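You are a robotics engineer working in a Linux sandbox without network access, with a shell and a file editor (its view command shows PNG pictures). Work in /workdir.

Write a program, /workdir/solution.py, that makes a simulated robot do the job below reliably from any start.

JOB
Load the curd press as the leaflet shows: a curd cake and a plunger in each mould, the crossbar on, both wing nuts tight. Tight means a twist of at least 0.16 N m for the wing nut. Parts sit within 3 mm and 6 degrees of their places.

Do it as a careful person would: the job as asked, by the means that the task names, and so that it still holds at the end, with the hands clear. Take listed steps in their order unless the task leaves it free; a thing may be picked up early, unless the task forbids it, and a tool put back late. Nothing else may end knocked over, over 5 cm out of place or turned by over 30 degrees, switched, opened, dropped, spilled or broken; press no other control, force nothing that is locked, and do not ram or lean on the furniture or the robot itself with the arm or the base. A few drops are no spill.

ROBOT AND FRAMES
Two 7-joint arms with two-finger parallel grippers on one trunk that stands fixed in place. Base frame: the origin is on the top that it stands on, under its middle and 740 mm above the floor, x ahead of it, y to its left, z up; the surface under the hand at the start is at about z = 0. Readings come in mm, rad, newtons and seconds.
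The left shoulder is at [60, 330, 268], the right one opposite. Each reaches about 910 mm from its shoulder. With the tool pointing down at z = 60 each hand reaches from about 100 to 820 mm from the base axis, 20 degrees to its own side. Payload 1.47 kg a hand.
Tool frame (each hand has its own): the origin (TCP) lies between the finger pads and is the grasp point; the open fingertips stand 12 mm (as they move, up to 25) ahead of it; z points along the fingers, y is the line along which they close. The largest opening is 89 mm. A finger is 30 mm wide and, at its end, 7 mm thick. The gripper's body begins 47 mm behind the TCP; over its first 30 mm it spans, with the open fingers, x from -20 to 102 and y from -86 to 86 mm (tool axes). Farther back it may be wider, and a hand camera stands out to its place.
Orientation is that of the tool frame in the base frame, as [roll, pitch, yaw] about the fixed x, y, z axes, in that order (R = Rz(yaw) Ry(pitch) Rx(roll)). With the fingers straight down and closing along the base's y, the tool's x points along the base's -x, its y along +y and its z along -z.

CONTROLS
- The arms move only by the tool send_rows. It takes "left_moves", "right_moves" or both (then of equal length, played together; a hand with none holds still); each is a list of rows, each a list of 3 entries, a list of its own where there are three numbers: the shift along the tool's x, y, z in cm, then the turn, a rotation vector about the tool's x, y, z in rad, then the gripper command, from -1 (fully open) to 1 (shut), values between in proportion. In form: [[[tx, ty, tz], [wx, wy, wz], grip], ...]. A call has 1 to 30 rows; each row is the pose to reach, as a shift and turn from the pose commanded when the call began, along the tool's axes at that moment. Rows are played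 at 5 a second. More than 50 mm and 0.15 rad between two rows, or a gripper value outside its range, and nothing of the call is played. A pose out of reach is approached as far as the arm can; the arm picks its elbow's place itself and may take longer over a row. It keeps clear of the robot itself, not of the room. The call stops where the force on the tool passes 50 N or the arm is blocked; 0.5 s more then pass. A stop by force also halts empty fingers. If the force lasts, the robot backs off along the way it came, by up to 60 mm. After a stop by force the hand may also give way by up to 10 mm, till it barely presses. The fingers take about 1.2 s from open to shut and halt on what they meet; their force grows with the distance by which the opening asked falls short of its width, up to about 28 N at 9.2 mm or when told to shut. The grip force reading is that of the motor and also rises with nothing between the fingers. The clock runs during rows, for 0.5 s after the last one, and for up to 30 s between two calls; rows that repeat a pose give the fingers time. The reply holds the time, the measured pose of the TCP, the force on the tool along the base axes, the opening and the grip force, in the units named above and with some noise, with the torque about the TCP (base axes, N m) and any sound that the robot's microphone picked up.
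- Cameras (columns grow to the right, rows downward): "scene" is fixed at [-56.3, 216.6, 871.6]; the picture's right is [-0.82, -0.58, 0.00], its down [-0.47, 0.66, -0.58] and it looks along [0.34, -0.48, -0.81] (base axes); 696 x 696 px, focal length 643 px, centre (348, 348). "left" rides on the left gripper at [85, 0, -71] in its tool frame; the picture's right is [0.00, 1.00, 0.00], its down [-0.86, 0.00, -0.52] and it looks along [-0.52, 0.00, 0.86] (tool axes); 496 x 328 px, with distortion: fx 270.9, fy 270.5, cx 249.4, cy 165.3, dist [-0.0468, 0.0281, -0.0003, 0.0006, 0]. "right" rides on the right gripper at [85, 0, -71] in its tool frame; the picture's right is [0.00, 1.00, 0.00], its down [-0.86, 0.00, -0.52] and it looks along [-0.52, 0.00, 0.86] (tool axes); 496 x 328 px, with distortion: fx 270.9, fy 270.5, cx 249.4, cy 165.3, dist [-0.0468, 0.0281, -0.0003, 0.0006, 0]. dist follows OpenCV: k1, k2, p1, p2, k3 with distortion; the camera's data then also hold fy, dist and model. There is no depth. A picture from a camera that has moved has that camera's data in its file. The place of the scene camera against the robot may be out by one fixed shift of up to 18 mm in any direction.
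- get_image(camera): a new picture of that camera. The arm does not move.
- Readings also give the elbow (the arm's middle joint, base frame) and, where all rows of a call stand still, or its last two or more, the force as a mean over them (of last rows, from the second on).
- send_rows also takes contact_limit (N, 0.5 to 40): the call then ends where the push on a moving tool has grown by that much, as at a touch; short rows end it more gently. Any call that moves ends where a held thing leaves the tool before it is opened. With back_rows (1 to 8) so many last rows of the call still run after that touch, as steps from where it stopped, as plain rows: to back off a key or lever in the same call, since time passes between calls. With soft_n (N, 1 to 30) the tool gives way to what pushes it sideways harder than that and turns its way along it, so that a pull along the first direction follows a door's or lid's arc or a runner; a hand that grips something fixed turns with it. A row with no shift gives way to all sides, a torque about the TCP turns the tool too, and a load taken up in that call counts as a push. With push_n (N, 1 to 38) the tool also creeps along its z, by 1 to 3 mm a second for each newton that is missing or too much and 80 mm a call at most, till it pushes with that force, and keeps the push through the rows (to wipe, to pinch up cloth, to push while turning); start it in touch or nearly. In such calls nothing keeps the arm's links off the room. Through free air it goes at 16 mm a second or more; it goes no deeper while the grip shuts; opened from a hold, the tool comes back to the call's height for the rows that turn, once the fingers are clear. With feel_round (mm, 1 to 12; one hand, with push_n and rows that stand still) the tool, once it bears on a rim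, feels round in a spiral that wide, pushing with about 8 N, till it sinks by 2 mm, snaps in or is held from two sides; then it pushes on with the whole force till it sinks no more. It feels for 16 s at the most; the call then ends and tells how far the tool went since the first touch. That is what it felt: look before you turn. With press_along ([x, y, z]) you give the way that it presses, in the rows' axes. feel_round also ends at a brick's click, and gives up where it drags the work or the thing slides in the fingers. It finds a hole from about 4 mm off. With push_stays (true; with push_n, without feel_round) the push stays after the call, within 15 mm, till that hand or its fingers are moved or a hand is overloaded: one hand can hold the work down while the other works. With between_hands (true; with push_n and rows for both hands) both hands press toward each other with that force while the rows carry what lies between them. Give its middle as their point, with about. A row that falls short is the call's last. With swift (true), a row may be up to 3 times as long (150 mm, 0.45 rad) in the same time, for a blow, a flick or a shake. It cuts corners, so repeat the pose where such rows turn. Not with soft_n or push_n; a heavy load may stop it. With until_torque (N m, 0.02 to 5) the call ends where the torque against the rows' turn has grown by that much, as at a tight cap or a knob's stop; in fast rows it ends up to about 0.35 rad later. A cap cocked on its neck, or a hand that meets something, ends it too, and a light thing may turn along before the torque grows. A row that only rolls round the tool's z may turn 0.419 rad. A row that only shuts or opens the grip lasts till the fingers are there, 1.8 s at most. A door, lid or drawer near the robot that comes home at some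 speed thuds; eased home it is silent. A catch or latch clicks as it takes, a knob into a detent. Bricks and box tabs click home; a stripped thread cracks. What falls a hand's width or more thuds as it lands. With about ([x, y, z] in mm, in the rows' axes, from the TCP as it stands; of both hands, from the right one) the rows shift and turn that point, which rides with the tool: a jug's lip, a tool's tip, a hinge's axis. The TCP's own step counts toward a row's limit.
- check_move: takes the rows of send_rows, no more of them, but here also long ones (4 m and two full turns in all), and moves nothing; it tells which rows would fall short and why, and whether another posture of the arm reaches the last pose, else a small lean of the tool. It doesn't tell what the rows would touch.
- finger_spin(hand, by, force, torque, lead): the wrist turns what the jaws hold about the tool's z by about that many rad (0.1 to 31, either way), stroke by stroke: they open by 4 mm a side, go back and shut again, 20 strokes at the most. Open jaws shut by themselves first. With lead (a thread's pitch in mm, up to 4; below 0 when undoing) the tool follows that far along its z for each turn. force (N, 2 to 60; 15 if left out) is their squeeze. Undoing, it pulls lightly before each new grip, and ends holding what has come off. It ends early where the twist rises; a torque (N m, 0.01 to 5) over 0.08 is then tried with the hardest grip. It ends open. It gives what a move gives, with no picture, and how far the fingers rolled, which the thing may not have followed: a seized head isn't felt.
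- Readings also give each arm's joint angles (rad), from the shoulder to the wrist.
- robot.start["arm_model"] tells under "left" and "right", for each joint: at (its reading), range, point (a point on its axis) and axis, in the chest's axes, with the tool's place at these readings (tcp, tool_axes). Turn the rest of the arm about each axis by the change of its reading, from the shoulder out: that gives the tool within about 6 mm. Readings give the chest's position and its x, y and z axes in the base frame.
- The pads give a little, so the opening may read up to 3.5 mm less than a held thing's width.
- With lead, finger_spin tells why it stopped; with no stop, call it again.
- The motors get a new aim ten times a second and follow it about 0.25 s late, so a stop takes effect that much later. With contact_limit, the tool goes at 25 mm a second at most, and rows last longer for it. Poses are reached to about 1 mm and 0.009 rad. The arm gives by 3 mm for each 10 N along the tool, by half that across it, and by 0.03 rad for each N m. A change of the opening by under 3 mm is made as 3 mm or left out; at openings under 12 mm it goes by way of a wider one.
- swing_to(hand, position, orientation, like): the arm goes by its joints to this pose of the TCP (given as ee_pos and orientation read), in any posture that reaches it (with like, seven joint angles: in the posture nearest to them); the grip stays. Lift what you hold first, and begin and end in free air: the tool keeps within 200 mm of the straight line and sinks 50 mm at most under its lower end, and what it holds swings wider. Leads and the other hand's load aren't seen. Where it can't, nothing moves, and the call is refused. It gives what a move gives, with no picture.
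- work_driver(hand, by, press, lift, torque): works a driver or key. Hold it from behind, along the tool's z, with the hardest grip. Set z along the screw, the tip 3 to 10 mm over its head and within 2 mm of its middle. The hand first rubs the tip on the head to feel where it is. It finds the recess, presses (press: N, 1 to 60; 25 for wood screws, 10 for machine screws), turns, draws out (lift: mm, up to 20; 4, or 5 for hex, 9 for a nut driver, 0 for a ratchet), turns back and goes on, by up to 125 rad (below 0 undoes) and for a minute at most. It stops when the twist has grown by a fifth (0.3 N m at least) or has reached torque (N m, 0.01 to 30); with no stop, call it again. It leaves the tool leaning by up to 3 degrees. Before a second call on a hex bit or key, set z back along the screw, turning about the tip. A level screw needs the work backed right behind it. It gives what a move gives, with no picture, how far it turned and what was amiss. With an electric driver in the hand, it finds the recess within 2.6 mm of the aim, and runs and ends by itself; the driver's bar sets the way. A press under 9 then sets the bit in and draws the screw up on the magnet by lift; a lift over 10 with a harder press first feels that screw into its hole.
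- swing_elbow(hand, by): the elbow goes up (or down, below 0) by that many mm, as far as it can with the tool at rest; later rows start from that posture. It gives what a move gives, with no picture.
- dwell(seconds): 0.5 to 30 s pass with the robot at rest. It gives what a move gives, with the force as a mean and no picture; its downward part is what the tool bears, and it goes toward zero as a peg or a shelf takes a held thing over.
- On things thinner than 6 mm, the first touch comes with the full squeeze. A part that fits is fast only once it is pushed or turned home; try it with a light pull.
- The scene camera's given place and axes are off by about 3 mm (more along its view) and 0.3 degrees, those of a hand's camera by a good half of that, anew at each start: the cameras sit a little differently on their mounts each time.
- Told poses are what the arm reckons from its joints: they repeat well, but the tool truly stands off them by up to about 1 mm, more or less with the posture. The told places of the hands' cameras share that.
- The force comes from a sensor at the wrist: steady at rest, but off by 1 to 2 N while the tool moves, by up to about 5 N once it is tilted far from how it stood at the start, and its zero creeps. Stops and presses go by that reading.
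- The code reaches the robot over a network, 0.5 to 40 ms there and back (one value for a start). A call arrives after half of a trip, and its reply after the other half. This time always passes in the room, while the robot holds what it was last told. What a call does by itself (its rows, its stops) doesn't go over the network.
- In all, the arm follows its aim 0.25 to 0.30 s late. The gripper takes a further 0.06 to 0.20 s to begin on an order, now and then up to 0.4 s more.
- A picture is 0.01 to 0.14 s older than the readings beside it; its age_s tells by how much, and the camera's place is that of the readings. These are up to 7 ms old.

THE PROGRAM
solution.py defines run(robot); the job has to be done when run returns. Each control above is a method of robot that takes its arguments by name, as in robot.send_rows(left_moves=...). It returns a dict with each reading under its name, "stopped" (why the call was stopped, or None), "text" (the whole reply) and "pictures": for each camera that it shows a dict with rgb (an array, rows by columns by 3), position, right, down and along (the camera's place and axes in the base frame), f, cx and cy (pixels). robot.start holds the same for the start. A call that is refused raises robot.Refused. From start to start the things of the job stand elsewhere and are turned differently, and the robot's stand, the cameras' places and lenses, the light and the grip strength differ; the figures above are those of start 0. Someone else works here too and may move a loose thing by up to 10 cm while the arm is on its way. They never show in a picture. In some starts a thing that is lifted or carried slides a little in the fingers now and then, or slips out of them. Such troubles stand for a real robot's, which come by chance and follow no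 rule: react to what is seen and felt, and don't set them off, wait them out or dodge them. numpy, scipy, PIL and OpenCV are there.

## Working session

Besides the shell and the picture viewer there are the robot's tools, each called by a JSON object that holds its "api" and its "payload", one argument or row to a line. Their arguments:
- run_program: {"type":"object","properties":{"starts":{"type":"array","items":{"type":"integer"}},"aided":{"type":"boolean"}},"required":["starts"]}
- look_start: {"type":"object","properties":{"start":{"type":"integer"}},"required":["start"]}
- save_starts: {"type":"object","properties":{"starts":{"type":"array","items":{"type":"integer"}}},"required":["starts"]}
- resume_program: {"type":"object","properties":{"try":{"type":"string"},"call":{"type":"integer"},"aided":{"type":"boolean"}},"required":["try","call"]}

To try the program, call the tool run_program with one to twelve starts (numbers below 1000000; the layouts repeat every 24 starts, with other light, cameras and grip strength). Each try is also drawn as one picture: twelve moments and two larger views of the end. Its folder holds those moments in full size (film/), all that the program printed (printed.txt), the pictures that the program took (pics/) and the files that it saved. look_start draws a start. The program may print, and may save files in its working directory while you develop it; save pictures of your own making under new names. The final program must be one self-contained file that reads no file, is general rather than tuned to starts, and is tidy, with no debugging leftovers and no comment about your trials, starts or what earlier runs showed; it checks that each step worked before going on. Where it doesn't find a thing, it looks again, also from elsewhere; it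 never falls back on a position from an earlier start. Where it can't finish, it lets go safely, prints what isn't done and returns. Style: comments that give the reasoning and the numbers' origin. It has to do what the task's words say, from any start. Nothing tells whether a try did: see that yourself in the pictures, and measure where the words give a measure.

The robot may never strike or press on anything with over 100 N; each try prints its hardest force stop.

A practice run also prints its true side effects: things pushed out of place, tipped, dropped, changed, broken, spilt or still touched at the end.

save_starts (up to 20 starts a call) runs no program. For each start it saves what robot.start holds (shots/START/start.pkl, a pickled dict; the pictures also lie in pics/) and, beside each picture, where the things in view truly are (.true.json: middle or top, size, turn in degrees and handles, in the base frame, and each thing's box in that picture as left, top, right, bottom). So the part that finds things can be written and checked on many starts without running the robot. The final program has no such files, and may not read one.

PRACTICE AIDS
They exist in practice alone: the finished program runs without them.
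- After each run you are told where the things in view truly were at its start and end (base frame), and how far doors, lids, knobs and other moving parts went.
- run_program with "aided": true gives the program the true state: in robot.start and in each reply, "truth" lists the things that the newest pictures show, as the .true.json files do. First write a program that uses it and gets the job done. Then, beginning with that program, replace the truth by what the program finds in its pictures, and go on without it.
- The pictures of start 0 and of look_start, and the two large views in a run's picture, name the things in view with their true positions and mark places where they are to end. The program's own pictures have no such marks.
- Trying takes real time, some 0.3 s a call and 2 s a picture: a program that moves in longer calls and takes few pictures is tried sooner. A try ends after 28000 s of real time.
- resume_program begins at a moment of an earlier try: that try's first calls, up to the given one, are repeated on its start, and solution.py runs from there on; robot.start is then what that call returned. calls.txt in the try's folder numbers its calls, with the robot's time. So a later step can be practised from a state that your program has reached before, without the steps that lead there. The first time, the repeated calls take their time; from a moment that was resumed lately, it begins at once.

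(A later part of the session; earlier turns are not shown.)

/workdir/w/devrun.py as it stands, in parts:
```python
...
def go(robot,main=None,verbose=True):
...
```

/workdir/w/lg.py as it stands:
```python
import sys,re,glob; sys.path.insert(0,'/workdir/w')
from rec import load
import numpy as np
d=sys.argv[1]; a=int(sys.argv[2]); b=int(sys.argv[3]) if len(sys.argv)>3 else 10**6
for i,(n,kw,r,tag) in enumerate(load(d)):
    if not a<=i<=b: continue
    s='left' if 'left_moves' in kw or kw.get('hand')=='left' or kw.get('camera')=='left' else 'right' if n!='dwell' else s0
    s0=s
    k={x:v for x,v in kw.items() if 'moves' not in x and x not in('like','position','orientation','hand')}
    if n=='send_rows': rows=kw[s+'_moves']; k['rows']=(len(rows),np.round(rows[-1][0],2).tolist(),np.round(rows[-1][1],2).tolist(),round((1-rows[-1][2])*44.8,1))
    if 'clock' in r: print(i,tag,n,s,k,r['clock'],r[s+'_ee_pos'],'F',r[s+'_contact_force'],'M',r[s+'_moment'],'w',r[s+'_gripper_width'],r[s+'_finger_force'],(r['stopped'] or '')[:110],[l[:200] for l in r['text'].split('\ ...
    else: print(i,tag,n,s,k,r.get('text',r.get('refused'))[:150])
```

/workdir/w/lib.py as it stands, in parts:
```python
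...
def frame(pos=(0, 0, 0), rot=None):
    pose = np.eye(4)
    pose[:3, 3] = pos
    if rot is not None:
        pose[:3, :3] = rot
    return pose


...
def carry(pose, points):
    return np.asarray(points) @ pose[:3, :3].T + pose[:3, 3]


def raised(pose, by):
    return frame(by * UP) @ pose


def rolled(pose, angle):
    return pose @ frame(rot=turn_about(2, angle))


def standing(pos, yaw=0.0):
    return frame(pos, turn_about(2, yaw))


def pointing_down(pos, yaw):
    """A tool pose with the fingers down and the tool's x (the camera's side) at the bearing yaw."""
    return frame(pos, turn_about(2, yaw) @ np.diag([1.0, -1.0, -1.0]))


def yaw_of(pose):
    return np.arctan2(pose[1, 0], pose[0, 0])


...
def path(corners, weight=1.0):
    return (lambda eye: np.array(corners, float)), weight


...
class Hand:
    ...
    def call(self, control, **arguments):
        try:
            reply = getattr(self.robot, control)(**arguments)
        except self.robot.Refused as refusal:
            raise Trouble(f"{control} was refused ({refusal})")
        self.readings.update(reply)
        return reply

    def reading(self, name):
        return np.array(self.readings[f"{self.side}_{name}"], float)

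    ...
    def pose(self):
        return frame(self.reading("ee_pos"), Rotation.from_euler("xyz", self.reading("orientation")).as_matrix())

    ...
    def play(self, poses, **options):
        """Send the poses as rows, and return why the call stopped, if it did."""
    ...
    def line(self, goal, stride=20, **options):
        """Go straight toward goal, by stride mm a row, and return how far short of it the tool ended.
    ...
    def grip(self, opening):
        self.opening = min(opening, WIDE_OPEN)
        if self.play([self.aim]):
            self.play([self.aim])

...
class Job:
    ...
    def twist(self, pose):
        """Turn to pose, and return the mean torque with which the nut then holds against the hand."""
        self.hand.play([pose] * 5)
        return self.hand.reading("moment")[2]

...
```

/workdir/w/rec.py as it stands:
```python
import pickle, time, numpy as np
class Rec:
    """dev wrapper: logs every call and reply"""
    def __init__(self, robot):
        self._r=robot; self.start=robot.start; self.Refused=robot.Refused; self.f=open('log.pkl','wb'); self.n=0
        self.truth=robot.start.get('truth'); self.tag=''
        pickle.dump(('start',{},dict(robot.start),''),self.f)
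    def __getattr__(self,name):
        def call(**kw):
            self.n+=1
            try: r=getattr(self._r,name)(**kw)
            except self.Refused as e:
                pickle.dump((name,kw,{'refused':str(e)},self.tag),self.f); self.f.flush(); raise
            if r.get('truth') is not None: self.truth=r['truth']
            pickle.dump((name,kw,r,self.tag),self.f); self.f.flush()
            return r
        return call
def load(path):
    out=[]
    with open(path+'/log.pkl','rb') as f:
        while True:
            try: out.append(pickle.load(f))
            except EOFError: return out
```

View /workdir/w/a.png

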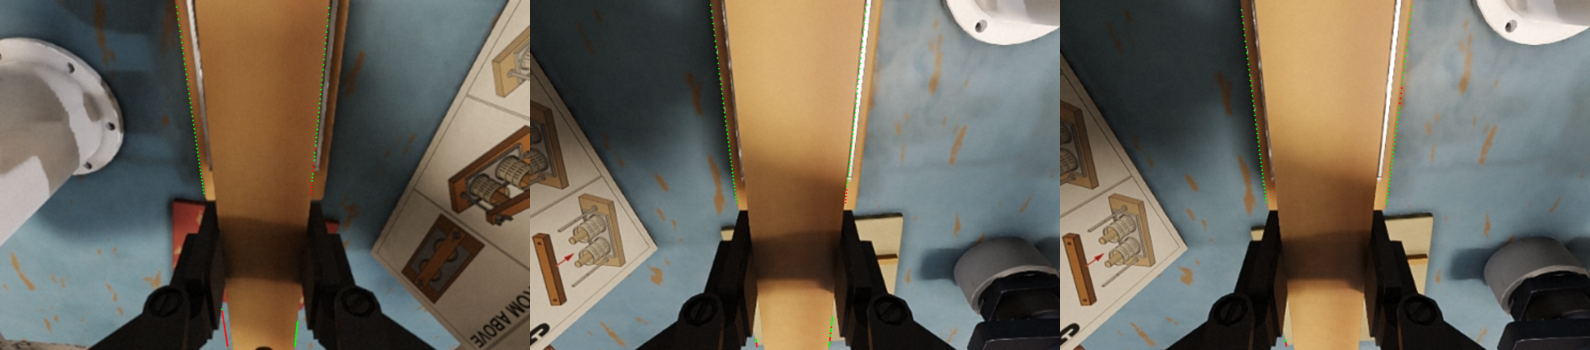

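```bash
cd /workdir && for s in 0 2 5 14; do echo == $s; grep "twist\|tighten" runs/033_start$s/dev.txt | sed -E 's/ +/ /g; s/^\[([0-9]+) [0-9]+s r[0-9]+\]/\1/; s/twist //' | cut -c1-90 | tr '\n' ';'; echo; done; python3 w/lg.py runs/033_start5 636 680 | grep tighten | sed -E 's/tighten send_rows right //; s/ +/ /g' | cut -c1-200
```

```text
== 0
443 tighten nut n1 sh0.68 [262.4 -355.8 146. ] d[-0.6 -0.2 0.2] t1.0 y129.7 | err[1.3 0. 0;446 130 0.01 54.3;457 -26 0.05 18.9;458 -29 0.04 18.9;459 -33 0.03 18.9;460 -37 0.04 18.9;497 -28 0.17 17.6;498 -31 0.19 17.6;499 -34 0.16 17.6;500 -38 0.09 17.6;505 138 0.01 16.8;506 134 0.05 16.4;507 131 0.1 16.4;508 127 0.14 16.4;509 124 0.17 16.4;510 121 0.22 16.4;511 118 0.22 16.4;512 114 0.29 16.4;513 114 0.29 16.4;518 tighten ok;550 tighten nut n1 sh0.67 [226.3 -159.1 145.3] d[0.3 0.4 -0.5] t0.6 y-79.2 | err[1.2 0.9 -;553 101 0.02 54.3;561 tighten TROUBLE send_rows was refused (row 1 steps farther than a row can; nothing mov;570 tighten nut n1 sh0.52 [226.4 -159.1 144.5] d[0.1 -0. -0.7] t0.5 y-74.8 | err[1.3 -0.1 ;573 105 0.02 54.3;574 tighten TROUBLE the fingers did not close on the wing nut's hub;582 tighten nut n1 sh0.54 [226.3 -159.2 144.5] d[-0. -0.1 -0. ] t0.6 y-121.2 | err[1.3 -0.;585 59 0.01 54.3;593 tighten TROUBLE send_rows was refused (row 1 steps farther than a row can; nothing mov;602 tighten nut n1 sh0.59 [226.1 -159. 144.4] d[-0.3 0.2 -0. ] t0.6 y-162.6 | err[1.1 0.2 ;605 -163 0.02 54.3;616 -173 0.04 17.9;617 -176 0.04 17.9;618 -179 0.04 17.9;619 177 0.03 17.9;620 174 0.04 17.9;621 170 0.05 17.9;622 167 0.01 17.9;623 163 0.05 17.6;624 160 0.05 17.6;625 156 0.05 17.6;626 153 0.06 17.6;627 150 0.05 17.6;628 146 0.06 17.6;629 143 0.05 17.6;630 139 0.05 17.6;631 136 0.06 17.6;632 132 0.04 17.6;633 129 0.05 17.6;634 125 0.05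 17.6;635 122 0.05 17.6;636 119 0.06 17.6;637 115 0.05 17.2;638 112 0.04 17.2;639 108 0.04 17.2;640 105 0.04 17.2;641 101 0.05 17.2;642 98 0.03 17.2;643 95 0.03 17.2;644 91 0.05 17.2;645 88 0.04 17.2;646 84 0.05 17.2;647 81 0.05 17.2;648 77 0.04 17.2;649 74 0.05 17.2;650 71 0.04 17.2;651 67 0.05 17.2;652 64 0.05 17.2;653 60 0.06 17.2;654 56 0.06 17.2;655 53 0.05 17.2;656 50 0.03 17.2;657 46 0.06 17.2;658 43 0.04 17.2;659 39 0.05 17.2;660 36 0.04 17.2;661 33 0.05 17.2;662 29 0.05 17.2;663 26 0.03 17.2;664 22 0.05 17.2;693 143 0.11 16.4;694 139 0.15 16.4;695 136 0.19 16.4;696 133 0.16 16.4;697 129 0.24 16.8;698 126 0.25 16.8;699 122 0.22 16.8;700 119 0.28 16.8;701 116 0.24 16.8;702 112 0.23 17.2;703 108 0.19 17.2;704 105 0.2 17.6;705 102 0.16 17.6;706 98 0.12 17.6;707 95 0.1 17.2;708 91 0.07 17.2;709 87 0.05 17.2;710 84 0.01 16.8;711 81 0.04 16.4;712 78 0.49 16.4;713 78 0.48 16.4;718 tighten ok;
== 2
402 tighten nut n1 sh0.71 [263.1 -350.7 146.5] d[0.2 0. 1.4] t1.0 y118.2 | err[1. 1.2 1. ];405 118 0.01 54.3;456 109 0.21 16.5;457 106 0.25 16.5;458 102 0.29 16.5;459 102 0.25 16.5;464 tighten ok;497 tighten nut n1 sh0.66 [217.1 -155.6 145.3] d[0. -0. 0.3] t0.5 y-92.0 | err[1. 1.5 -0.2;500 88 0.0 54.3;551 102 0.03 16.5;552 98 0.03 16.5;553 95 0.05 16.5;554 92 0.07 16.5;555 88 0.13 16.5;556 85 0.14 16.5;557 82 0.18 16.5;558 78 0.22 16.5;559 75 0.25 16.5;560 72 0.3 16.5;561 72 0.3 16.5;566 tighten ok;
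== 5
634 tighten nut n1 sh0.68 [278.7 -368.6 144.7] d[0.2 0.6 -0.1] t0.2 y-73.7 | err[0.7 -0.6 ;637 -74 0.01 54.5;688 -83 0.03 17.2;689 -87 0.01 16.8;690 -90 0.0 16.8;691 -93 0.03 16.5;692 -96 0.5 16.8;693 -96 0.5 16.8;698 tighten ok;
== 14
373 tighten nut n1 sh0.68 [239.7 -153.1 144.4] d[0. 1.5 -0.9] t0.5 y8.0 | err[-0.2 0.8 -1.;376 8 0.0 54.4;403 -94 0.03 18.4;404 -97 0.03 18.4;405 -101 0.04 18.4;406 -104 0.02 18.4;407 -107 0.03 18.4;408 -111 0.03 18.4;409 -115 0.03 18.4;410 -118 0.04 18.4;411 -121 0.03 18.4;412 -125 0.03 18.4;413 -128 0.03 18.4;438 -0 0.01 17.3;439 -4 -0.03 16.9;440 -8 -0.01 16.6;441 -10 0.28 16.6;442 -10 0.25 16.6;447 tighten ok;483 tighten nut n1 sh0.61 [219.8 -352. 143.9] d[-1.3 1. -1.5] t1.3 y55.5 | err[-1.1 0.8 -1;486 56 0.0 54.4;537 75 0.11 17.6;538 72 0.11 17.6;539 68 0.08 17.3;540 65 0.05 17.3;541 61 0.02 16.9;542 58 -0.02 16.9;543 54 -0.06 16.6;544 51 0.14 15.8;545 48 0.18 15.8;546 45 0.22 15.8;547 41 0.25 15.8;548 38 0.28 15.8;549 38 0.26 16.6;554 tighten ok;
636 {'contact_limit': 5, 'rows': (14, [0.0, 0.0, 5.5], [0.0, 0.0, 0.0], 55.0)} 892.4 [279.9, -369.0, 166.5] F [-0.7, -0.7, 1.3] M [0.07, -0.12, 0.02] w 54.5 0.1 
638 {'rows': (1, [0.0, 0.0, 0.0], [0.0, 0.0, 0.0], 0.0)} 895.6 [278.5, -369.4, 165.9] F [-4.5, -1.9, 1.4] M [0.06, -0.04, 0.02] w 18.8 21.4 
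639 {'until_torque': 0.08, 'rows': (6, [0.0, 0.0, 0.04], [0.0, -0.0, 1.85], 0.0)} 898.7 [278.8, -368.2, 165.7] F [-3.7, 2.5, 1.2] M [0.23, 0.0, 0.05] w 18.8 20.6 
640 {'rows': (1, [0.0, 0.0, 0.0], [0.0, 0.0, 0.0], 55.0)} 900.5 [278.8, -368.2, 165.7] F [-0.4, -0.7, 1.0] M [0.08, -0.09, 0.01] w 54.5 0.0 
641 {'rows': (10, [0.0, 0.0, -0.04], [-0.0, -0.0, -3.14], 55.0)} 903.1 [280.2, -369.2, 166.6] F [-0.5, -0.9, 1.8] M [0.11, -0.1, 0.03] w 54.5 0.1 
642 {'rows': (1, [0.0, 0.0, 0.0], [0.0, 0.0, 0.0], 0.0)} 904.7 [280.0, -368.3, 166.8] F [-0.9, 2.2, 1.7] M [0.17, -0.18, 0.01] w 18.8 21.6 
643 {'until_torque': 0.08, 'rows': (10, [0.0, 0.0, 0.06], [0.0, 0.0, 3.14], 0.0)} 909.2 [280.2, -368.4, 165.8] F [-1.2, 1.9, 2.0] M [0.12, -0.14, 0.07] w 18.8 21.6 
644 {'rows': (1, [0.0, 0.0, 0.0], [0.0, 0.0, 0.0], 55.0)} 910.6 [280.3, -369.1, 165.8] F [-1.0, -1.1, 1.6] M [0.12, -0.17, 0.02] w 54.5 0.0 
645 {'rows': (10, [0.0, 0.0, -0.06], [-0.0, -0.0, -3.14], 55.0)} 913.2 [280.2, -369.5, 166.9] F [-0.5, -1.0, 1.5] M [0.12, -0.09, 0.01] w 54.5 0.0 
646 {'rows': (1, [0.0, 0.0, 0.0], [0.0, 0.0, 0.0], 0.0)} 915.2 [280.2, -368.7, 166.8] F [-0.5, 3.3, 1.3] M [0.2, -0.15, 0.0] w 18.8 20.9 
647 {'until_torque': 0.08, 'rows': (10, [0.0, 0.0, 0.06], [0.0, 0.0, 3.14], 0.0)} 919.2 [279.4, -368.5, 165.5] F [-4.0, 2.2, 1.2] M [0.22, -0.08, 0.06] w 17.5 20.6 
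648 {'rows': (1, [0.0, 0.0, 0.0], [0.0, 0.0, 0.0], 55.0)} 921.2 [279.4, -368.4, 165.4] F [-1.0, -0.6, 1.2] M [0.07, -0.17, 0.02] w 54.5 0.1 
649 {'rows': (10, [0.0, 0.0, -0.06], [-0.0, -0.0, -3.14], 55.0)} 923.8 [279.9, -369.0, 166.7] F [-1.1, -1.0, 1.3] M [0.12, -0.2, 0.02] w 54.5 0.1 
650 {'rows': (1, [0.0, 0.0, 0.0], [0.0, 0.0, 0.0], 0.0)} 925.4 [279.9, -368.2, 166.4] F [-0.7, 1.8, 1.2] M [0.16, -0.14, 0.01] w 17.5 20.9 
651 {'until_torque': 0.08, 'rows': (10, [0.0, 0.0, 0.06], [0.0, 0.0, 3.14], 0.0)} 929.1 [280.2, -368.5, 165.3] F [-0.3, 2.2, 1.5] M [0.05, -0.13, 0.06] w 17.5 20.6 
652 {'rows': (1, [0.0, 0.0, 0.0], [0.0, 0.0, 0.0], 55.0)} 930.5 [280.4, -369.4, 166.3] F [-0.8, -0.6, 1.4] M [0.05, -0.15, 0.01] w 54.5 0.0 
653 {'rows': (10, [0.0, 0.0, -0.06], [-0.0, -0.0, -3.14], 55.0)} 933.2 [279.5, -369.4, 166.3] F [-1.3, -0.7, 1.2] M [0.1, -0.19, 0.03] w 54.5 0.1 
654 {'rows': (1, [0.0, 0.0, 0.0], [0.0, 0.0, 0.0], 0.0)} 934.6 [279.9, -368.5, 167.1] F [-1.2, 2.7, 1.4] M [0.22, -0.22, 0.02] w 17.5 20.6 
655 {'until_torque': 0.08, 'rows': (10, [0.0, 0.0, 0.06], [0.0, 0.0, 3.14], 0.0)} 938.0 [279.8, -368.5, 166.7] F [-0.8, 1.8, 1.9] M [0.1, -0.07, 0.05] w 17.5 20.8 
656 {'rows': (1, [0.0, 0.0, 0.0], [0.0, 0.0, 0.0], 55.0)} 939.4 [280.0, -369.7, 166.4] F [-0.7, -0.7, 1.3] M [0.07, -0.11, 0.01] w 54.8 0.0 
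657 {'rows': (10, [0.0, 0.0, -0.06], [-0.0, -0.0, -3.14], 55.0)} 942.0 [280.4, -369.7, 166.8] F [-0.9, -0.7, 1.3] M [0.06, -0.15, 0.02] w 54.8 0.1 
658 {'rows': (1, [0.0, 0.0, 0.0], [0.0, 0.0, 0.0], 0.0)} 943.5 [280.1, -368.6, 166.6] F [-0.6, 2.8, 1.5] M [0.1, -0.13, 0.03] w 17.5 20.6 
659 {'until_torque': 0.08, 'rows': (10, [0.0, 0.0, 0.06], [0.0, 0.0, 3.14], 0.0)} 946.9 [279.8, -368.7, 165.9] F [-1.2, 2.0, 1.9] M [0.06, -0.1, 0.05] w 17.5 20.4 
660 {'rows': (1, [0.0, 0.0, 0.0], [0.0, 0.0, 0.0], 55.0)} 948.5 [279.7, -369.5, 166.0] F [-0.5, -1.0, 1.3] M [0.13, -0.1, 0.03] w 54.8 0.0 
661 {'rows': (10, [0.0, 0.0, -0.06], [-0.0, -0.0, -3.14], 55.0)} 951.1 [280.1, -369.4, 166.8] F [-0.7, -0.5, 1.4] M [0.05, -0.13, 0.02] w 54.8 0.1 
662 {'rows': (1, [0.0, 0.0, 0.0], [0.0, 0.0, 0.0], 0.0)} 952.7 [280.0, -368.5, 166.6] F [-0.6, 2.9, 1.7] M [0.12, -0.13, 0.03] w 17.2 21.0 
663 {'until_torque': 0.08, 'rows': (10, [0.0, 0.0, 0.06], [0.0, 0.0, 3.14], 0.0)} 956.5 [279.7, -368.5, 166.1] F [-1.7, 1.9, 1.6] M [0.14, -0.22, 0.06] w 17.2 21.0 
664 {'rows': (1, [0.0, 0.0, 0.0], [0.0, 0.0, 0.0], 55.0)} 957.9 [279.6, -369.6, 166.3] F [-1.2, -0.8, 1.4] M [0.09, -0.19, 0.02] w 54.5 0.0 
665 {'rows': (10, [0.0, 0.0, -0.06], [-0.0, -0.0, -3.14], 55.0)} 960.4 [280.0, -369.6, 166.9] F [-0.8, -0.7, 1.4] M [0.08, -0.13, 0.02] w 54.5 0.0 
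666 {'rows': (1, [0.0, 0.0, 0.0], [0.0, 0.0, 0.0], 0.0)} 962.0 [280.1, -368.5, 166.8] F [-0.9, 3.7, 1.3] M [0.07, -0.16, 0.03] w 17.2 21.3 
667 {'until_torque': 0.08, 'rows': (10, [0.0, 0.0, 0.06], [0.0, 0.0, 3.14], 0.0)} 965.8 [279.8, -368.4, 166.3] F [-1.6, 1.7, 2.5] M [0.17, -0.07, 0.06] w 16.8 21.0 
668 {'rows': (1, [0.0, 0.0, 0.0], [0.0, 0.0, 0.0], 55.0)} 967.2 [279.7, -369.6, 166.2] F [-1.1, -1.0, 1.7] M [0.13, -0.18, 0.03] w 54.5 0.0 
669 {'rows': (10, [0.0, 0.0, -0.06], [-0.0, -0.0, -3.14], 55.0)} 969.8 [279.8, -369.6, 166.7] F [-1.0, -1.3, 1.4] M [0.15, -0.17, 0.03] w 54.5 0.1 
670 {'rows': (1, [0.0, 0.0, 0.0], [0.0, 0.0, 0.0], 0.0)} 971.4 [280.2, -368.6, 167.0] F [-0.7, 2.9, 1.4] M [0.15, -0.13, 0.04] w 16.8 21.1 
671 {'until_torque': 0.08, 'rows': (10, [0.0, 0.0, 0.06], [0.0, 0.0, 3.14], 0.0)} 974.3 [279.6, -368.4, 166.3] F [-1.7, 1.9, 1.7] M [0.13, -0.11, 0.06] w 16.8 20.8 
672 {'rows': (1, [0.0, 0.0, 0.0], [0.0, 0.0, 0.0], 55.0)} 975.7 [279.7, -369.3, 166.4] F [-0.8, -0.8, 1.2] M [0.09, -0.14, 0.02] w 54.5 0.1 
673 {'rows': (10, [0.0, 0.0, -0.06], [-0.0, -0.0, -3.14], 55.0)} 978.3 [280.3, -369.3, 167.1] F [-0.8, -1.2, 1.2] M [0.16, -0.14, 0.03] w 54.5 0.1 
674 {'rows': (1, [0.0, 0.0, 0.0], [0.0, 0.0, 0.0], 0.0)} 979.9 [280.3, -368.8, 166.8] F [-0.9, 1.5, 1.1] M [0.17, -0.15, 0.04] w 16.8 20.5 
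675 {'until_torque': 0.08, 'rows': (10, [0.0, 0.0, 0.06], [0.0, 0.0, 3.14], 0.0)} 983.3 [279.5, -368.6, 166.4] F [-1.3, 1.8, 2.1] M [0.22, -0.16, 0.06] w 16.8 20.8 
676 {'rows': (1, [0.0, 0.0, 0.0], [0.0, 0.0, 0.0], 55.0)} 984.7 [279.5, -369.4, 166.5] F [-0.6, -0.9, 1.3] M [0.1, -0.11, 0.02] w 55.1 0.1 
677 {'rows': (10, [0.0, 0.0, -0.06], [-0.0, -0.0, -3.14], 55.0)} 987.3 [280.5, -369.4, 166.9] F [-0.8, -0.8, 1.2] M [0.09, -0.14, 0.03] w 55.1 0.0 
678 {'rows': (1, [0.0, 0.0, 0.0], [0.0, 0.0, 0.0], 0.0)} 988.9 [280.5, -368.6, 167.1] F [-1.1, 2.4, 1.5] M [0.18, -0.19, 0.04] w 16.8 21.0 
679 {'until_torque': 0.08, 'rows': (10, [0.0, 0.0, 0.06], [0.0, 0.0, 3.14], 0.0)} 992.0 [279.6, -368.6, 166.4] F [-5.1, 1.9, 3.1] M [0.25, -0.03, 0.06] w 16.8 21.0 
680 {'rows': (1, [0.0, 0.0, 0.0], [0.0, 0.0, 0.0], 55.0)} 994.0 [279.6, -368.5, 166.4] F [-0.6, -1.0, 1.7] M [0.12, -0.11, 0.02] w 54.8 0.0 
```

```bash
cd /workdir && cat > w/t4.py <<'EOF'
import sys; sys.path.insert(0,'/workdir/w')
from rec import load
for d in sys.argv[1:]:
    print(d)
    for i,(n,kw,r,tag) in enumerate(load('/workdir/runs/'+d)):
        if n=='get_image' and tag=='tighten':
            print(' ',i,[(t['name'].split()[-1],t['centre'],t['yaw'],t['tilt'],{k:v for k,v in t.items() if k not in('name','centre','yaw','tilt','size','foot_top_z')}) for t in r['truth'] if t['name'].split()[-1] in('base','nut') and t['centre'][2]>60])
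EOF
python3 w/t4.py 033_start0 033_start5 033_start14 | sed 's/, {}//g; s/\.0//g'; cat runs/033_start0/printed.txt; tail -3 runs/033_start0/calls.txt; grep -l -i "twist\|tight" runs/*/printed.txt | head -3
```

```text
033_start0
  443 [('base', [243, -258, 75], -79, 0), ('nut', [261, -356, 156], 129, 0)]
  518 [('base', [243, -258, 75], -79, 0), ('nut', [262, -356, 148], 136, 0)]
  550 [('base', [243, -258, 75], -79, 0), ('nut', [225, -160, 156], 101, 0), ('nut', [262, -356, 148], 136, 0)]
  570 [('base', [243, -258, 75], -79, 0), ('nut', [225, -159, 155], -150, 0), ('nut', [262, -356, 148], 136, 0)]
  582 [('base', [243, -258, 75], -79, 0), ('nut', [225, -159, 155], -150, 0), ('nut', [262, -356, 148], 136, 0)]
  602 [('base', [243, -257, 75], -80, 0), ('nut', [225, -159, 154], 8, 0), ('nut', [261, -356, 148], 135, 0)]
  718 [('base', [244, -256, 75], -80, 0), ('nut', [227, -158, 148], 100, 0), ('nut', [261, -355, 148], 135, 0)]
033_start5
  634 [('base', [277, -268, 75], -90, 0), ('nut', [278, -368, 156], -74, 0)]
  698 [('base', [278, -268, 75], -89, 0), ('nut', [280, -368, 148], -73, 0)]
033_start14
  373 [('base', [230, -254, 75], -95, 0), ('nut', [240, -154, 156], -171, 0)]
  447 [('base', [230, -254, 75], -95, 0), ('nut', [240, -154, 148], -169, 0)]
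  483 [('base', [230, -254, 75], -95, 0), ('nut', [221, -353, 156], -125, 0), ('nut', [240, -154, 148], -169, 0)]
  554 [('base', [230, -253, 75], -96, 0), ('nut', [220, -353, 148], -121, 0), ('nut', [240, -154, 148], -169, 0)]
mould: the mould is not where it was
cake: the right arm was stopped (right hand): the held thing left the tool; the commanded pose is now the measured one
cake: the cake is not where it was
nut: send_rows was refused (row 1 steps farther than a row can; nothing moved)
nut: the fingers did not close on the wing nut's hub
nut: send_rows was refused (row 1 steps farther than a row can; nothing moved)
The press is loaded and both wing nuts are tight.
clock 1116.8 real 1542
720 1112.9 s swing_to
721 1114.8 s swing_to
722 1116.8 s swing_to
runs/029_start7/printed.txt
runs/033_start0/printed.txt
runs/033_start14/printed.txt
```

```bash
cd /workdir && python3 w/lg.py runs/033_start2 545 552 | sed -E 's/tighten send_rows right //; s/ +/ /g' | cut -c1-220; cat > solution.py <<'EOF'
import sys; sys.path.insert(0,'/workdir/w')
from devrun import *
def main(job):
    hand=job.hand; hand.opening=55; low=hand.pose; low=pointing_down(low[:3,3],yaw_of(low)); hand.aim=hand.pose
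    def truth():
        r=hand.call('get_image',camera='right')
        n=min([t for t in r['truth'] if t['name'].endswith('nut')],key=lambda t:np.linalg.norm(t['centre']-low[:3,3])); b=[t for t in r['truth'] if t['name'].endswith('base')][0]
        return f"nut {n['yaw']} z{n['centre'][2]} press {b['yaw']} {b['centre'][:2]}"
    print('start',np.degrees(yaw_of(low)),truth(),job.twist(low))
    hand.grip(21); a=0; out=[]
    def step(d):
        nonlocal a
        a+=d; t=job.twist(rolled(low,a)); print(f"{np.degrees(yaw_of(hand.pose)):.0f} M{t} w{hand.width} F{hand.reading('contact_force')[:2]}",truth()); return t
    for target in (0.15,0.3,0.5,0.7):
        for k in range(40):
            if step(0.14 if target==0.15 and k<3 else 0.07)>target: break
        step(-0.1); step(-0.15); a+=0.1
def run(robot): go(robot,main)
EOF
```

```text
545 {'rows': (1, [0.0, 0.0, 0.0], [0.0, 0.0, 0.0], 0.0)} 823.9 [217.6, -154.8, 167.0] F [-0.3, 0.1, 0.0] M [0.02, -0.04, 0.02] w 18.1 28.1 
546 {'until_torque': 0.08, 'rows': (10, [0.0, 0.0, 0.06], [0.0, 0.0, 3.14], 0.0)} 827.6 [216.0, -155.5, 166.4] F [-3.9, -3.4, 2.0] M [-0.12, 0.04, 0.06] w 18.1 27.8 
547 {'rows': (1, [0.0, 0.0, 0.0], [0.0, 0.0, 0.0], 55.0)} 829.4 [215.9, -155.5, 166.4] F [-0.1, 0.3, -0.1] M [-0.06, -0.03, 0.03] w 54.8 0.1 
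548 {'rows': (10, [0.0, 0.0, -0.06], [-0.0, -0.0, -3.14], 55.0)} 831.9 [217.3, -155.2, 167.1] F [-0.1, 0.2, 0.0] M [-0.03, -0.04, 0.02] w 54.8 0.1 
549 {'rows': (1, [0.0, 0.0, 0.0], [0.0, 0.0, 0.0], 0.0)} 833.5 [217.4, -155.0, 166.8] F [-0.7, 0.9, 0.1] M [-0.02, -0.06, 0.02] w 18.1 28.1 
550 {'until_torque': 0.08, 'rows': (10, [0.0, 0.0, 0.06], [0.0, 0.0, 3.14], 0.0)} 835.8 [216.7, -154.6, 166.8] F [-0.9, -0.4, 1.5] M [0.06, -0.07, -0.01] w 16.5 27.9 stopped in row 8 (right hand): the torque grew by the 
551 twist send_rows right {'rows': (5, [-0.08, 0.05, -0.0], [-0.01, 0.0, 0.06], 0.0)} 837.4 [216.6, -154.8, 166.8] F [-2.0, 2.0, 2.7] M [0.01, 0.04, 0.03] w 16.5 27.6 
552 twist send_rows right {'rows': (5, [0.0, 0.0, 0.0], [0.0, 0.0, 0.06], 0.0)} 838.9 [216.7, -154.9, 166.8] F [-1.9, 2.3, 2.5] M [0.01, 0.03, 0.03] w 16.5 28.0 
```

{"api": "resume_program", "payload": {
  "try": "033_start2",
  "call": 548,
  "aided": true
}}

```text
start 2: the program ran to its end; ended at 912 s after 105 calls; force stops 0; side effects: none; picture: runs/034_start2/film.png
truly, at the start (base frame, mm): curd press base middle [239.0, -255.0, 75.0], turned -77.0 degrees; slotted curd mould middle [218.0, -450.0, 41.0], turned 0.0 degrees; curd cake middle [362.0, 56.0, 21.0], turned -26.0 degrees; wooden plunger middle [218.0, -548.0, 36.0], turned 0.0 degrees; slotted curd mould middle [302.0, -468.0, 41.0], turned 124.0 degrees; curd cake middle [290.0, -7.0, 31.0], turned 94.0 degrees; wooden plunger middle [312.0, -548.0, 36.0], turned 0.0 degrees; press crossbar middle [154.0, 20.0, 27.0], turned -90.0 degrees; wing nut middle [257.0, 67.0, 21.0], turned 114.0 degrees; wing nut middle [224.0, 4.0, 21.0], turned 13.0 degrees; curd press leaflet middle [502.0, -294.0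, 133.0], turned -95.0 degrees; cream dairy board middle [230.0, 20.0, 9.0], turned -180.0 degrees
truly, at the end (base frame, mm): curd press base middle [240.0, -254.0, 75.0], turned -77.0 degrees; slotted curd mould middle [250.0, -295.0, 57.0], turned 12.0 degrees; curd cake middle [232.0, -210.0, 47.0], turned -83.0 degrees; wooden plunger middle [250.0, -295.0, 94.0], turned 42.0 degrees; slotted curd mould middle [231.0, -212.0, 57.0], turned 166.0 degrees; curd cake middle [249.0, -296.0, 47.0], turned 72.0 degrees; wooden plunger middle [231.0, -212.0, 94.0], turned 58.0 degrees; press crossbar middle [239.0, -254.0, 129.0], turned -77.0 degrees; wing nut middle [217.0, -156.0, 148.0], turned 87.0 degrees; wing nut middle [262.0, -351.0, 149.0], turned -32.0 degrees; cream dairy board middle [230.0, 20.0, 9.0], turned 180.0 degrees; curd press leaflet middle [502.0, -294.0, 133.0], turned -95.0 degrees; red painted board middle [265.0, -500.0, 5.0], turned 0.0 degrees
 -253.0]
126 M0.05 w20.8 F[-0.8 -1.7] nut 153.0 z149.0 press -77.0 [239.0, -253.0]
122 M0.04 w20.8 F[-0.9 -1.4] nut 151.0 z149.0 press -77.0 [239.0, -253.0]
118 M0.03 w20.8 F[-0.7 -0.8] nut 145.0 z149.0 press -77.0 [239.0, -253.0]
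114 M0.01 w20.5 F[-0.4 -0.3] nut 139.0 z149.0 press -77.0 [239.0, -253.0]
110 M0.06 w20.8 F[-1.3 -2.1] nut 137.0 z149.0 press -77.0 [239.0, -253.0]
106 M0.04 w20.8 F[-1.3 -0.5] nut 133.0 z149.0 press -77.0 [239.0, -253.0]
102 M0.03 w20.8 F[-1.1 -0.5] nut 128.0 z149.0 press -77.0 [239.0, -253.0]
98 M0.05 w20.8 F[-1.5 -1.2] nut 126.0 z149.0 press -77.0 [239.0, -253.0]
94 M0.05 w20.8 F[-1.8 -0.8] nut 121.0 z149.0 press -77.0 [239.0, -253.0]
90 M0.03 w20.8 F[-1.4 -0.2] nut 118.0 z149.0 press -77.0 [239.0, -253.0]
86 M0.08 w20.8 F[-2.6 -1.9] nut 114.0 z149.0 press -77.0 [239.0, -253.0]
82 M0.1 w21.3 F[-3.2 -2.4] nut 111.0 z149.0 press -77.0 [239.0, -253.0]
78 M0.13 w21.6 F[-3.7 -2.1] nut 108.0 z149.0 press -77.0 [239.0, -253.0]
74 M0.18 w21.9 F[-2.9 -1.9] nut 105.0 z148.0 press -77.0 [239.0, -253.0]
79 M0.02 w20.5 F[ 0.1 -0.1] nut 105.0 z148.0 press -77.0 [239.0, -253.0]
88 M0.01 w20.5 F[-0.2 -0.1] nut 105.0 z148.0 press -77.0 [239.0, -253.0]
78 M0.02 w20.8 F[-0.7 -0.1] nut 105.0 z148.0 press -77.0 [239.0, -253.0]
74 M0.13 w21.9 F[-2.8 -1.9] nut 105.0 z148.0 press -77.0 [239.0, -253.0]
70 M0.02 w20.5 F[-0.5  0.1] nut 96.0 z148.0 press -77.0 [239.0, -253.0]
66 M0.07 w21.6 F[-0.8 -0.2] nut 96.0 z148.0 press -77.0 [239.0, -253.0]
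62 M0.01 w21.3 F[-0.4 -0.1] nut 89.0 z148.0 press -77.0 [239.0, -253.0]
58 M0.02 w24.3 F[-0.3  0. ] nut 88.0 z148.0 press -77.0 [239.0, -253.0]
55 M0.62 w23.2 F[-0.2 -0.9] nut 88.0 z148.0 press -77.0 [239.0, -253.0]
60 M0.04 w20.5 F[-2.   0.7] nut 88.0 z148.0 press -77.0 [239.0, -253.0]
69 M0.01 w20.5 F[-0.1 -0.5] nut 88.0 z148.0 press -77.0 [239.0, -253.0]
59 M0.07 w20.8 F[-2.9 -0.4] nut 88.0 z148.0 press -77.0 [239.0, -253.0]
56 M0.61 w22.7 F[-0.2 -1. ] nut 88.0 z148.0 press -77.0 [239.0, -253.0]
61 M0.02 w20.8 F[-0.3 -0.3] nut 88.0 z148.0 press -77.0 [239.0, -253.0]
69 M0.02 w20.8 F[-0.2 -0.2] nut 88.0 z148.0 press -77.0 [239.0, -253.0]
59 M0.03 w21.3 F[-1.  -0.2] nut 88.0 z148.0 press -77.0 [239.0, -253.0]
56 M0.59 w22.4 F[-0.5 -0.6] nut 88.0 z148.0 press -77.0 [239.0, -253.0]
53 M1.08 w24.3 F[-0.6  2.6] nut 87.0 z148.0 press -77.0 [239.0, -253.0]
56 M0.62 w22.4 F[0.  3.4] nut 87.0 z148.0 press -77.0 [240.0, -254.0]
64 M0.02 w22.4 F[-0.1 -0.2] nut 87.0 z148.0 press -77.0 [240.0, -254.0]
clock 911.6 real 196
```

```bash
cd /workdir && python3 w/lg.py runs/033_start5 718 721 | sed -E 's/ +/ /g' | cut -c1-250; grep -n "^\[718\|^\[72[0-9]" runs/033_start5/dev.txt | cut -c1-170| sed -E 's/ +/ /g'; cat > solution.py <<'EOF'
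import sys; sys.path.insert(0,'/workdir/w')
from devrun import *
def main(job):
    hand=job.hand; hand.opening=0; hand.aim=hand.pose; top=hand.pose
    def truth():
        r=hand.call('get_image',camera='right')
        n=min([t for t in r['truth'] if t['name'].endswith('nut')],key=lambda t:np.linalg.norm(t['centre']-top[:3,3])); b=[t for t in r['truth'] if t['name'].endswith('base')][0]
        return n,b,f"nut {n['centre']} t{n['tilt']} press {b['yaw']} {b['centre'][:2]}"
    n,b,s=truth(); print(s)
    P=standing(b['centre'][:2]+[0],np.radians(b['yaw'])); post=min(carry(P,[(100,0,0),(-100,0,0)]),key=lambda p:np.linalg.norm(p[:2]-top[:2,3]))
    top=frame((*(post[:2]-n['centre'][:2]),0))@top; print('post',post)
    for off in ((0,0),(2.5,0),(0,-2.5),(-1,1),(0.7,0.7)):
        a=top@frame((*off,0)); hand.go(raised(a,-5),3)
        hand.line(raised(a,-22),1.2,contact_limit=3); z=hand.pose[2,3]; t0=hand.readings['clock']
        print(off,'touch',hand.pose[:3,3],truth()[2])
        hand.play([hand.aim]*2,push_n=6,feel_round=3)
        r=hand.readings
        print('  ->',hand.pose[:3,3],hand.reading('contact_force'),round(r['clock']-t0,1),r['stopped'],[l for l in r['text'].split('\n') if not l.startswith(('left','right','chest','clock'))],truth()[2])
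        hand.aim=hand.pose; hand.line(raised(hand.aim,12),2)
def run(robot): go(robot,main)
EOF
```

```text
718 put nut get_image right {'camera': 'right'} taken
719 put nut send_rows right {'rows': (2, [0.03, 0.01, 0.51], [0.0, -0.0, -0.0], 0.0)} 1051.5 [277.5, -168.5, 187.2] F [-0.7, -0.5, 1.0] M [0.05, -0.15, 0.03] w 41.6 20.7 
720 put nut send_rows right {'contact_limit': 3, 'rows': (11, [0.0, -0.0, 1.27], [0.0, 0.0, -0.0], 0.0)} 1053.7 [277.8, -168.3, 179.0] F [-0.5, -0.7, 1.2] M [0.07, -0.12, 0.01] w 41.6 20.9 stopped in row 9 (right hand): the force on the tool changed 
721 put nut send_rows right {'rows': (1, [0.0, 0.0, 0.0], [0.0, 0.0, 0.0], 55.0)} 1054.9 [277.9, -168.3, 178.9] F [-1.0, -0.9, 1.0] M [0.1, -0.2, 0.02] w 54.5 0.0 
400:[718 1050s r1355] held nut n1 sh0.70 [278. -169.3 161. ] d[0.2 0.3 -0.3] t0.1 y90.0 | err[0. -1.3 -1.5] t0 y90.0 w41.6 inhand[0.4 0.9 31.3]
401:[718 1050s r1355] held nut n1 sh0.71 [277.7 -169.3 160.9] d[-0.1 0.3 -0.4] t1.4 y89.7 | err[-0. -1.3 -1.6] t0 y90.0 w41.6 inhand[0.1 0.9 31.4]
402:[718 1050s r1355] held nut n1 sh0.71 [277.7 -169.3 161. ] d[-0.1 0.3 -0.4] t1.5 y89.7 | err[-0. -1.3 -1.5] t0 y90.0 w41.6 inhand[0.1 0.9 31.3]
403:[718 1050s r1355] place press n1 sh0.56 [279.8 -269.3 0.3] d[0. 0.2 0.3] t0.0 y-89.2 | err[1.8 -1.3 0.3] t0 y-89.0
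404:[720 1054s r1359] line {'contact_limit': 3} short 5.2 [ 277.8 -168.3 179. ] goal [ 278.1 -168.4 173.9] F [-0.5 -0.7 1.2] stopped in row 9 (right hand): the force o
405:[725 1058s r1364] check nut n1 sh0.12 [277.9 -164.2 145.2] d[-0. 5.2 -0.1] t2.1 y91.9 | err[-2. 203.4 7.7] t0 y-73.0
406:[725 1058s r1364] place press n1 sh0.60 [279.8 -269.4 0.7] d[0.1 0. 0.7] t0.0 y-88.7 | err[1.8 -1.4 0.7] t0 y-89.0
407:[725 1058s r1364] put TROUBLE the nut does not sit in its place
408:[728 1061s r1366] clear_hand ok
```

{"api": "resume_program", "payload": {
  "try": "033_start5",
  "call": 718,
  "aided": true
}}

```text
start 5: the program ran to its end; ended at 1116 s after 34 calls; force stops 0; side effects: press nut1 is still touched; picture: runs/035_start5/film.png
truly, at the start (base frame, mm): curd press base middle [277.0, -268.0, 75.0], turned -89.0 degrees; slotted curd mould middle [253.0, -450.0, 41.0], turned -116.0 degrees; curd cake middle [392.0, -295.0, 21.0], turned -117.0 degrees; wooden plunger middle [268.0, -548.0, 36.0], turned 0.0 degrees; slotted curd mould middle [362.0, -450.0, 41.0], turned 0.0 degrees; curd cake middle [306.0, 66.0, 31.0], turned 7.0 degrees; wooden plunger middle [346.0, -554.0, 36.0], turned 52.0 degrees; press crossbar middle [193.0, 17.0, 27.0], turned -86.0 degrees; wing nut middle [239.0, 76.0, 21.0], turned 123.0 degrees; wing nut middle [330.0, -8.0, 21.0], turned -19.0 degrees; curd press leaflet middle [551.0, -257.0, 133.0], turned -91.0 degrees; cream dairy board middle [269.0, 22.0, 9.0], turned -176.0 degrees
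truly, at the end (base frame, mm): curd press base middle [275.0, -254.0, 90.0], turned -88.0 degrees; slotted curd mould middle [275.0, -210.0, 77.0], turned -82.0 degrees; curd cake middle [277.0, -291.0, 56.0], turned -175.0 degrees; wooden plunger middle [278.0, -299.0, 102.0], turned 108.0 degrees; slotted curd mould middle [277.0, -295.0, 66.0], turned 5.0 degrees; curd cake middle [275.0, -208.0, 67.0], turned -36.0 degrees; wooden plunger middle [275.0, -214.0, 114.0], turned 38.0 degrees; press crossbar middle [275.0, -261.0, 143.0], turned -88.0 degrees; wing nut middle [273.0, -166.0, 183.0], turned 19.0 degrees; wing nut middle [279.0, -363.0, 149.0], turned -73.0 degrees; cream dairy board middle [269.0, 22.0, 9.0], turned -176.0 degrees; curd press leaflet middle [551.0, -257.0, 133.0], turned -91.0 degrees; red painted board middle [315.0, -500.0, 5.0], turned 0.0 degrees
 -> [ 275.9 -168.2  175. ] [-1.2 -0.9  1.4] 5.2 stopped in row 2 (right hand): it sank and bears again, or is held from two sides; the commanded pose is now the measured one ['the right tool went since the first touch: [-0.3, 0.1, -0.6]', 'stopped in row 2 (right hand): it sank and bears again, or is held from two sides; the commanded pose is now the measured one'] nut [276.0, -168.0, 156.0] t0 press -89.0 [278.0, -268.0]
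(2.5, 0) touch [ 278.8 -168.5  179. ] nut [278.0, -168.0, 160.0] t1 press -89.0 [278.0, -268.0]
  -> [ 279.  -168.5  171.1] [-0.2 -1.   1.6] 6.7 stopped in row 2 (right hand): it sank and bears again, or is held from two sides; the commanded pose is now the measured one ['the right tool went since the first touch: [-0.8, -0.3, -7.7]', 'stopped in row 2 (right hand): it sank and bears again, or is held from two sides; the commanded pose is now the measured one'] nut [275.0, -168.0, 156.0] t0 press -89.0 [278.0, -268.0]
(0, -2.5) touch [ 276.2 -165.9  175.1] nut [273.0, -166.0, 160.0] t1 press -89.0 [277.0, -268.0]
  -> [ 276.9 -168.   170.1] [-0.5 -1.   1.7] 4.2 stopped in row 2 (right hand): it sank and bears again, or is held from two sides; the commanded pose is now the measured one ['the right tool went since the first touch: [0.6, -2.1, -5.1]', 'stopped in row 2 (right hand): it sank and bears again, or is held from two sides; the commanded pose is now the measured one'] nut [275.0, -168.0, 156.0] t0 press -88.0 [278.0, -268.0]
(-1, 1) touch [ 275.4 -169.   172.2] nut [274.0, -169.0, 158.0] t3 press -88.0 [277.0, -268.0]
  -> [ 274.5 -168.3  162.4] [-0.5 -0.7  1.9] 10.5 stopped in row 2 (right hand): the held thing left the tool; the commanded pose is now the measured one ['the right tool went since the first touch: [-1.2, 0.1, -7.5]', 'stopped in row 2 (right hand): the held thing left the tool; the commanded pose is now the measured one'] nut [274.0, -168.0, 156.0] t0 press -88.0 [277.0, -268.0]
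(0.7, 0.7) touch [ 276.2 -168.6  187.7] nut [275.0, -170.0, 179.0] t6 press -89.0 [277.0, -260.0]
  -> [ 274.5 -164.1  181. ] [-0.2 -0.4 -7.1] 7.2 stopped in row 2 (right hand): it sank and bears again, or is held from two sides; the commanded pose is now the measured one ['the right tool went since the first touch: [-1.9, 3.6, -5.5]', 'stopped in row 2 (right hand): it sank and bears again, or is held from two sides; the commanded pose is now the measured one'] nut [273.0, -165.0, 172.0] t4 press -88.0 [276.0, -258.0]
clock 1115.7 real 157
```

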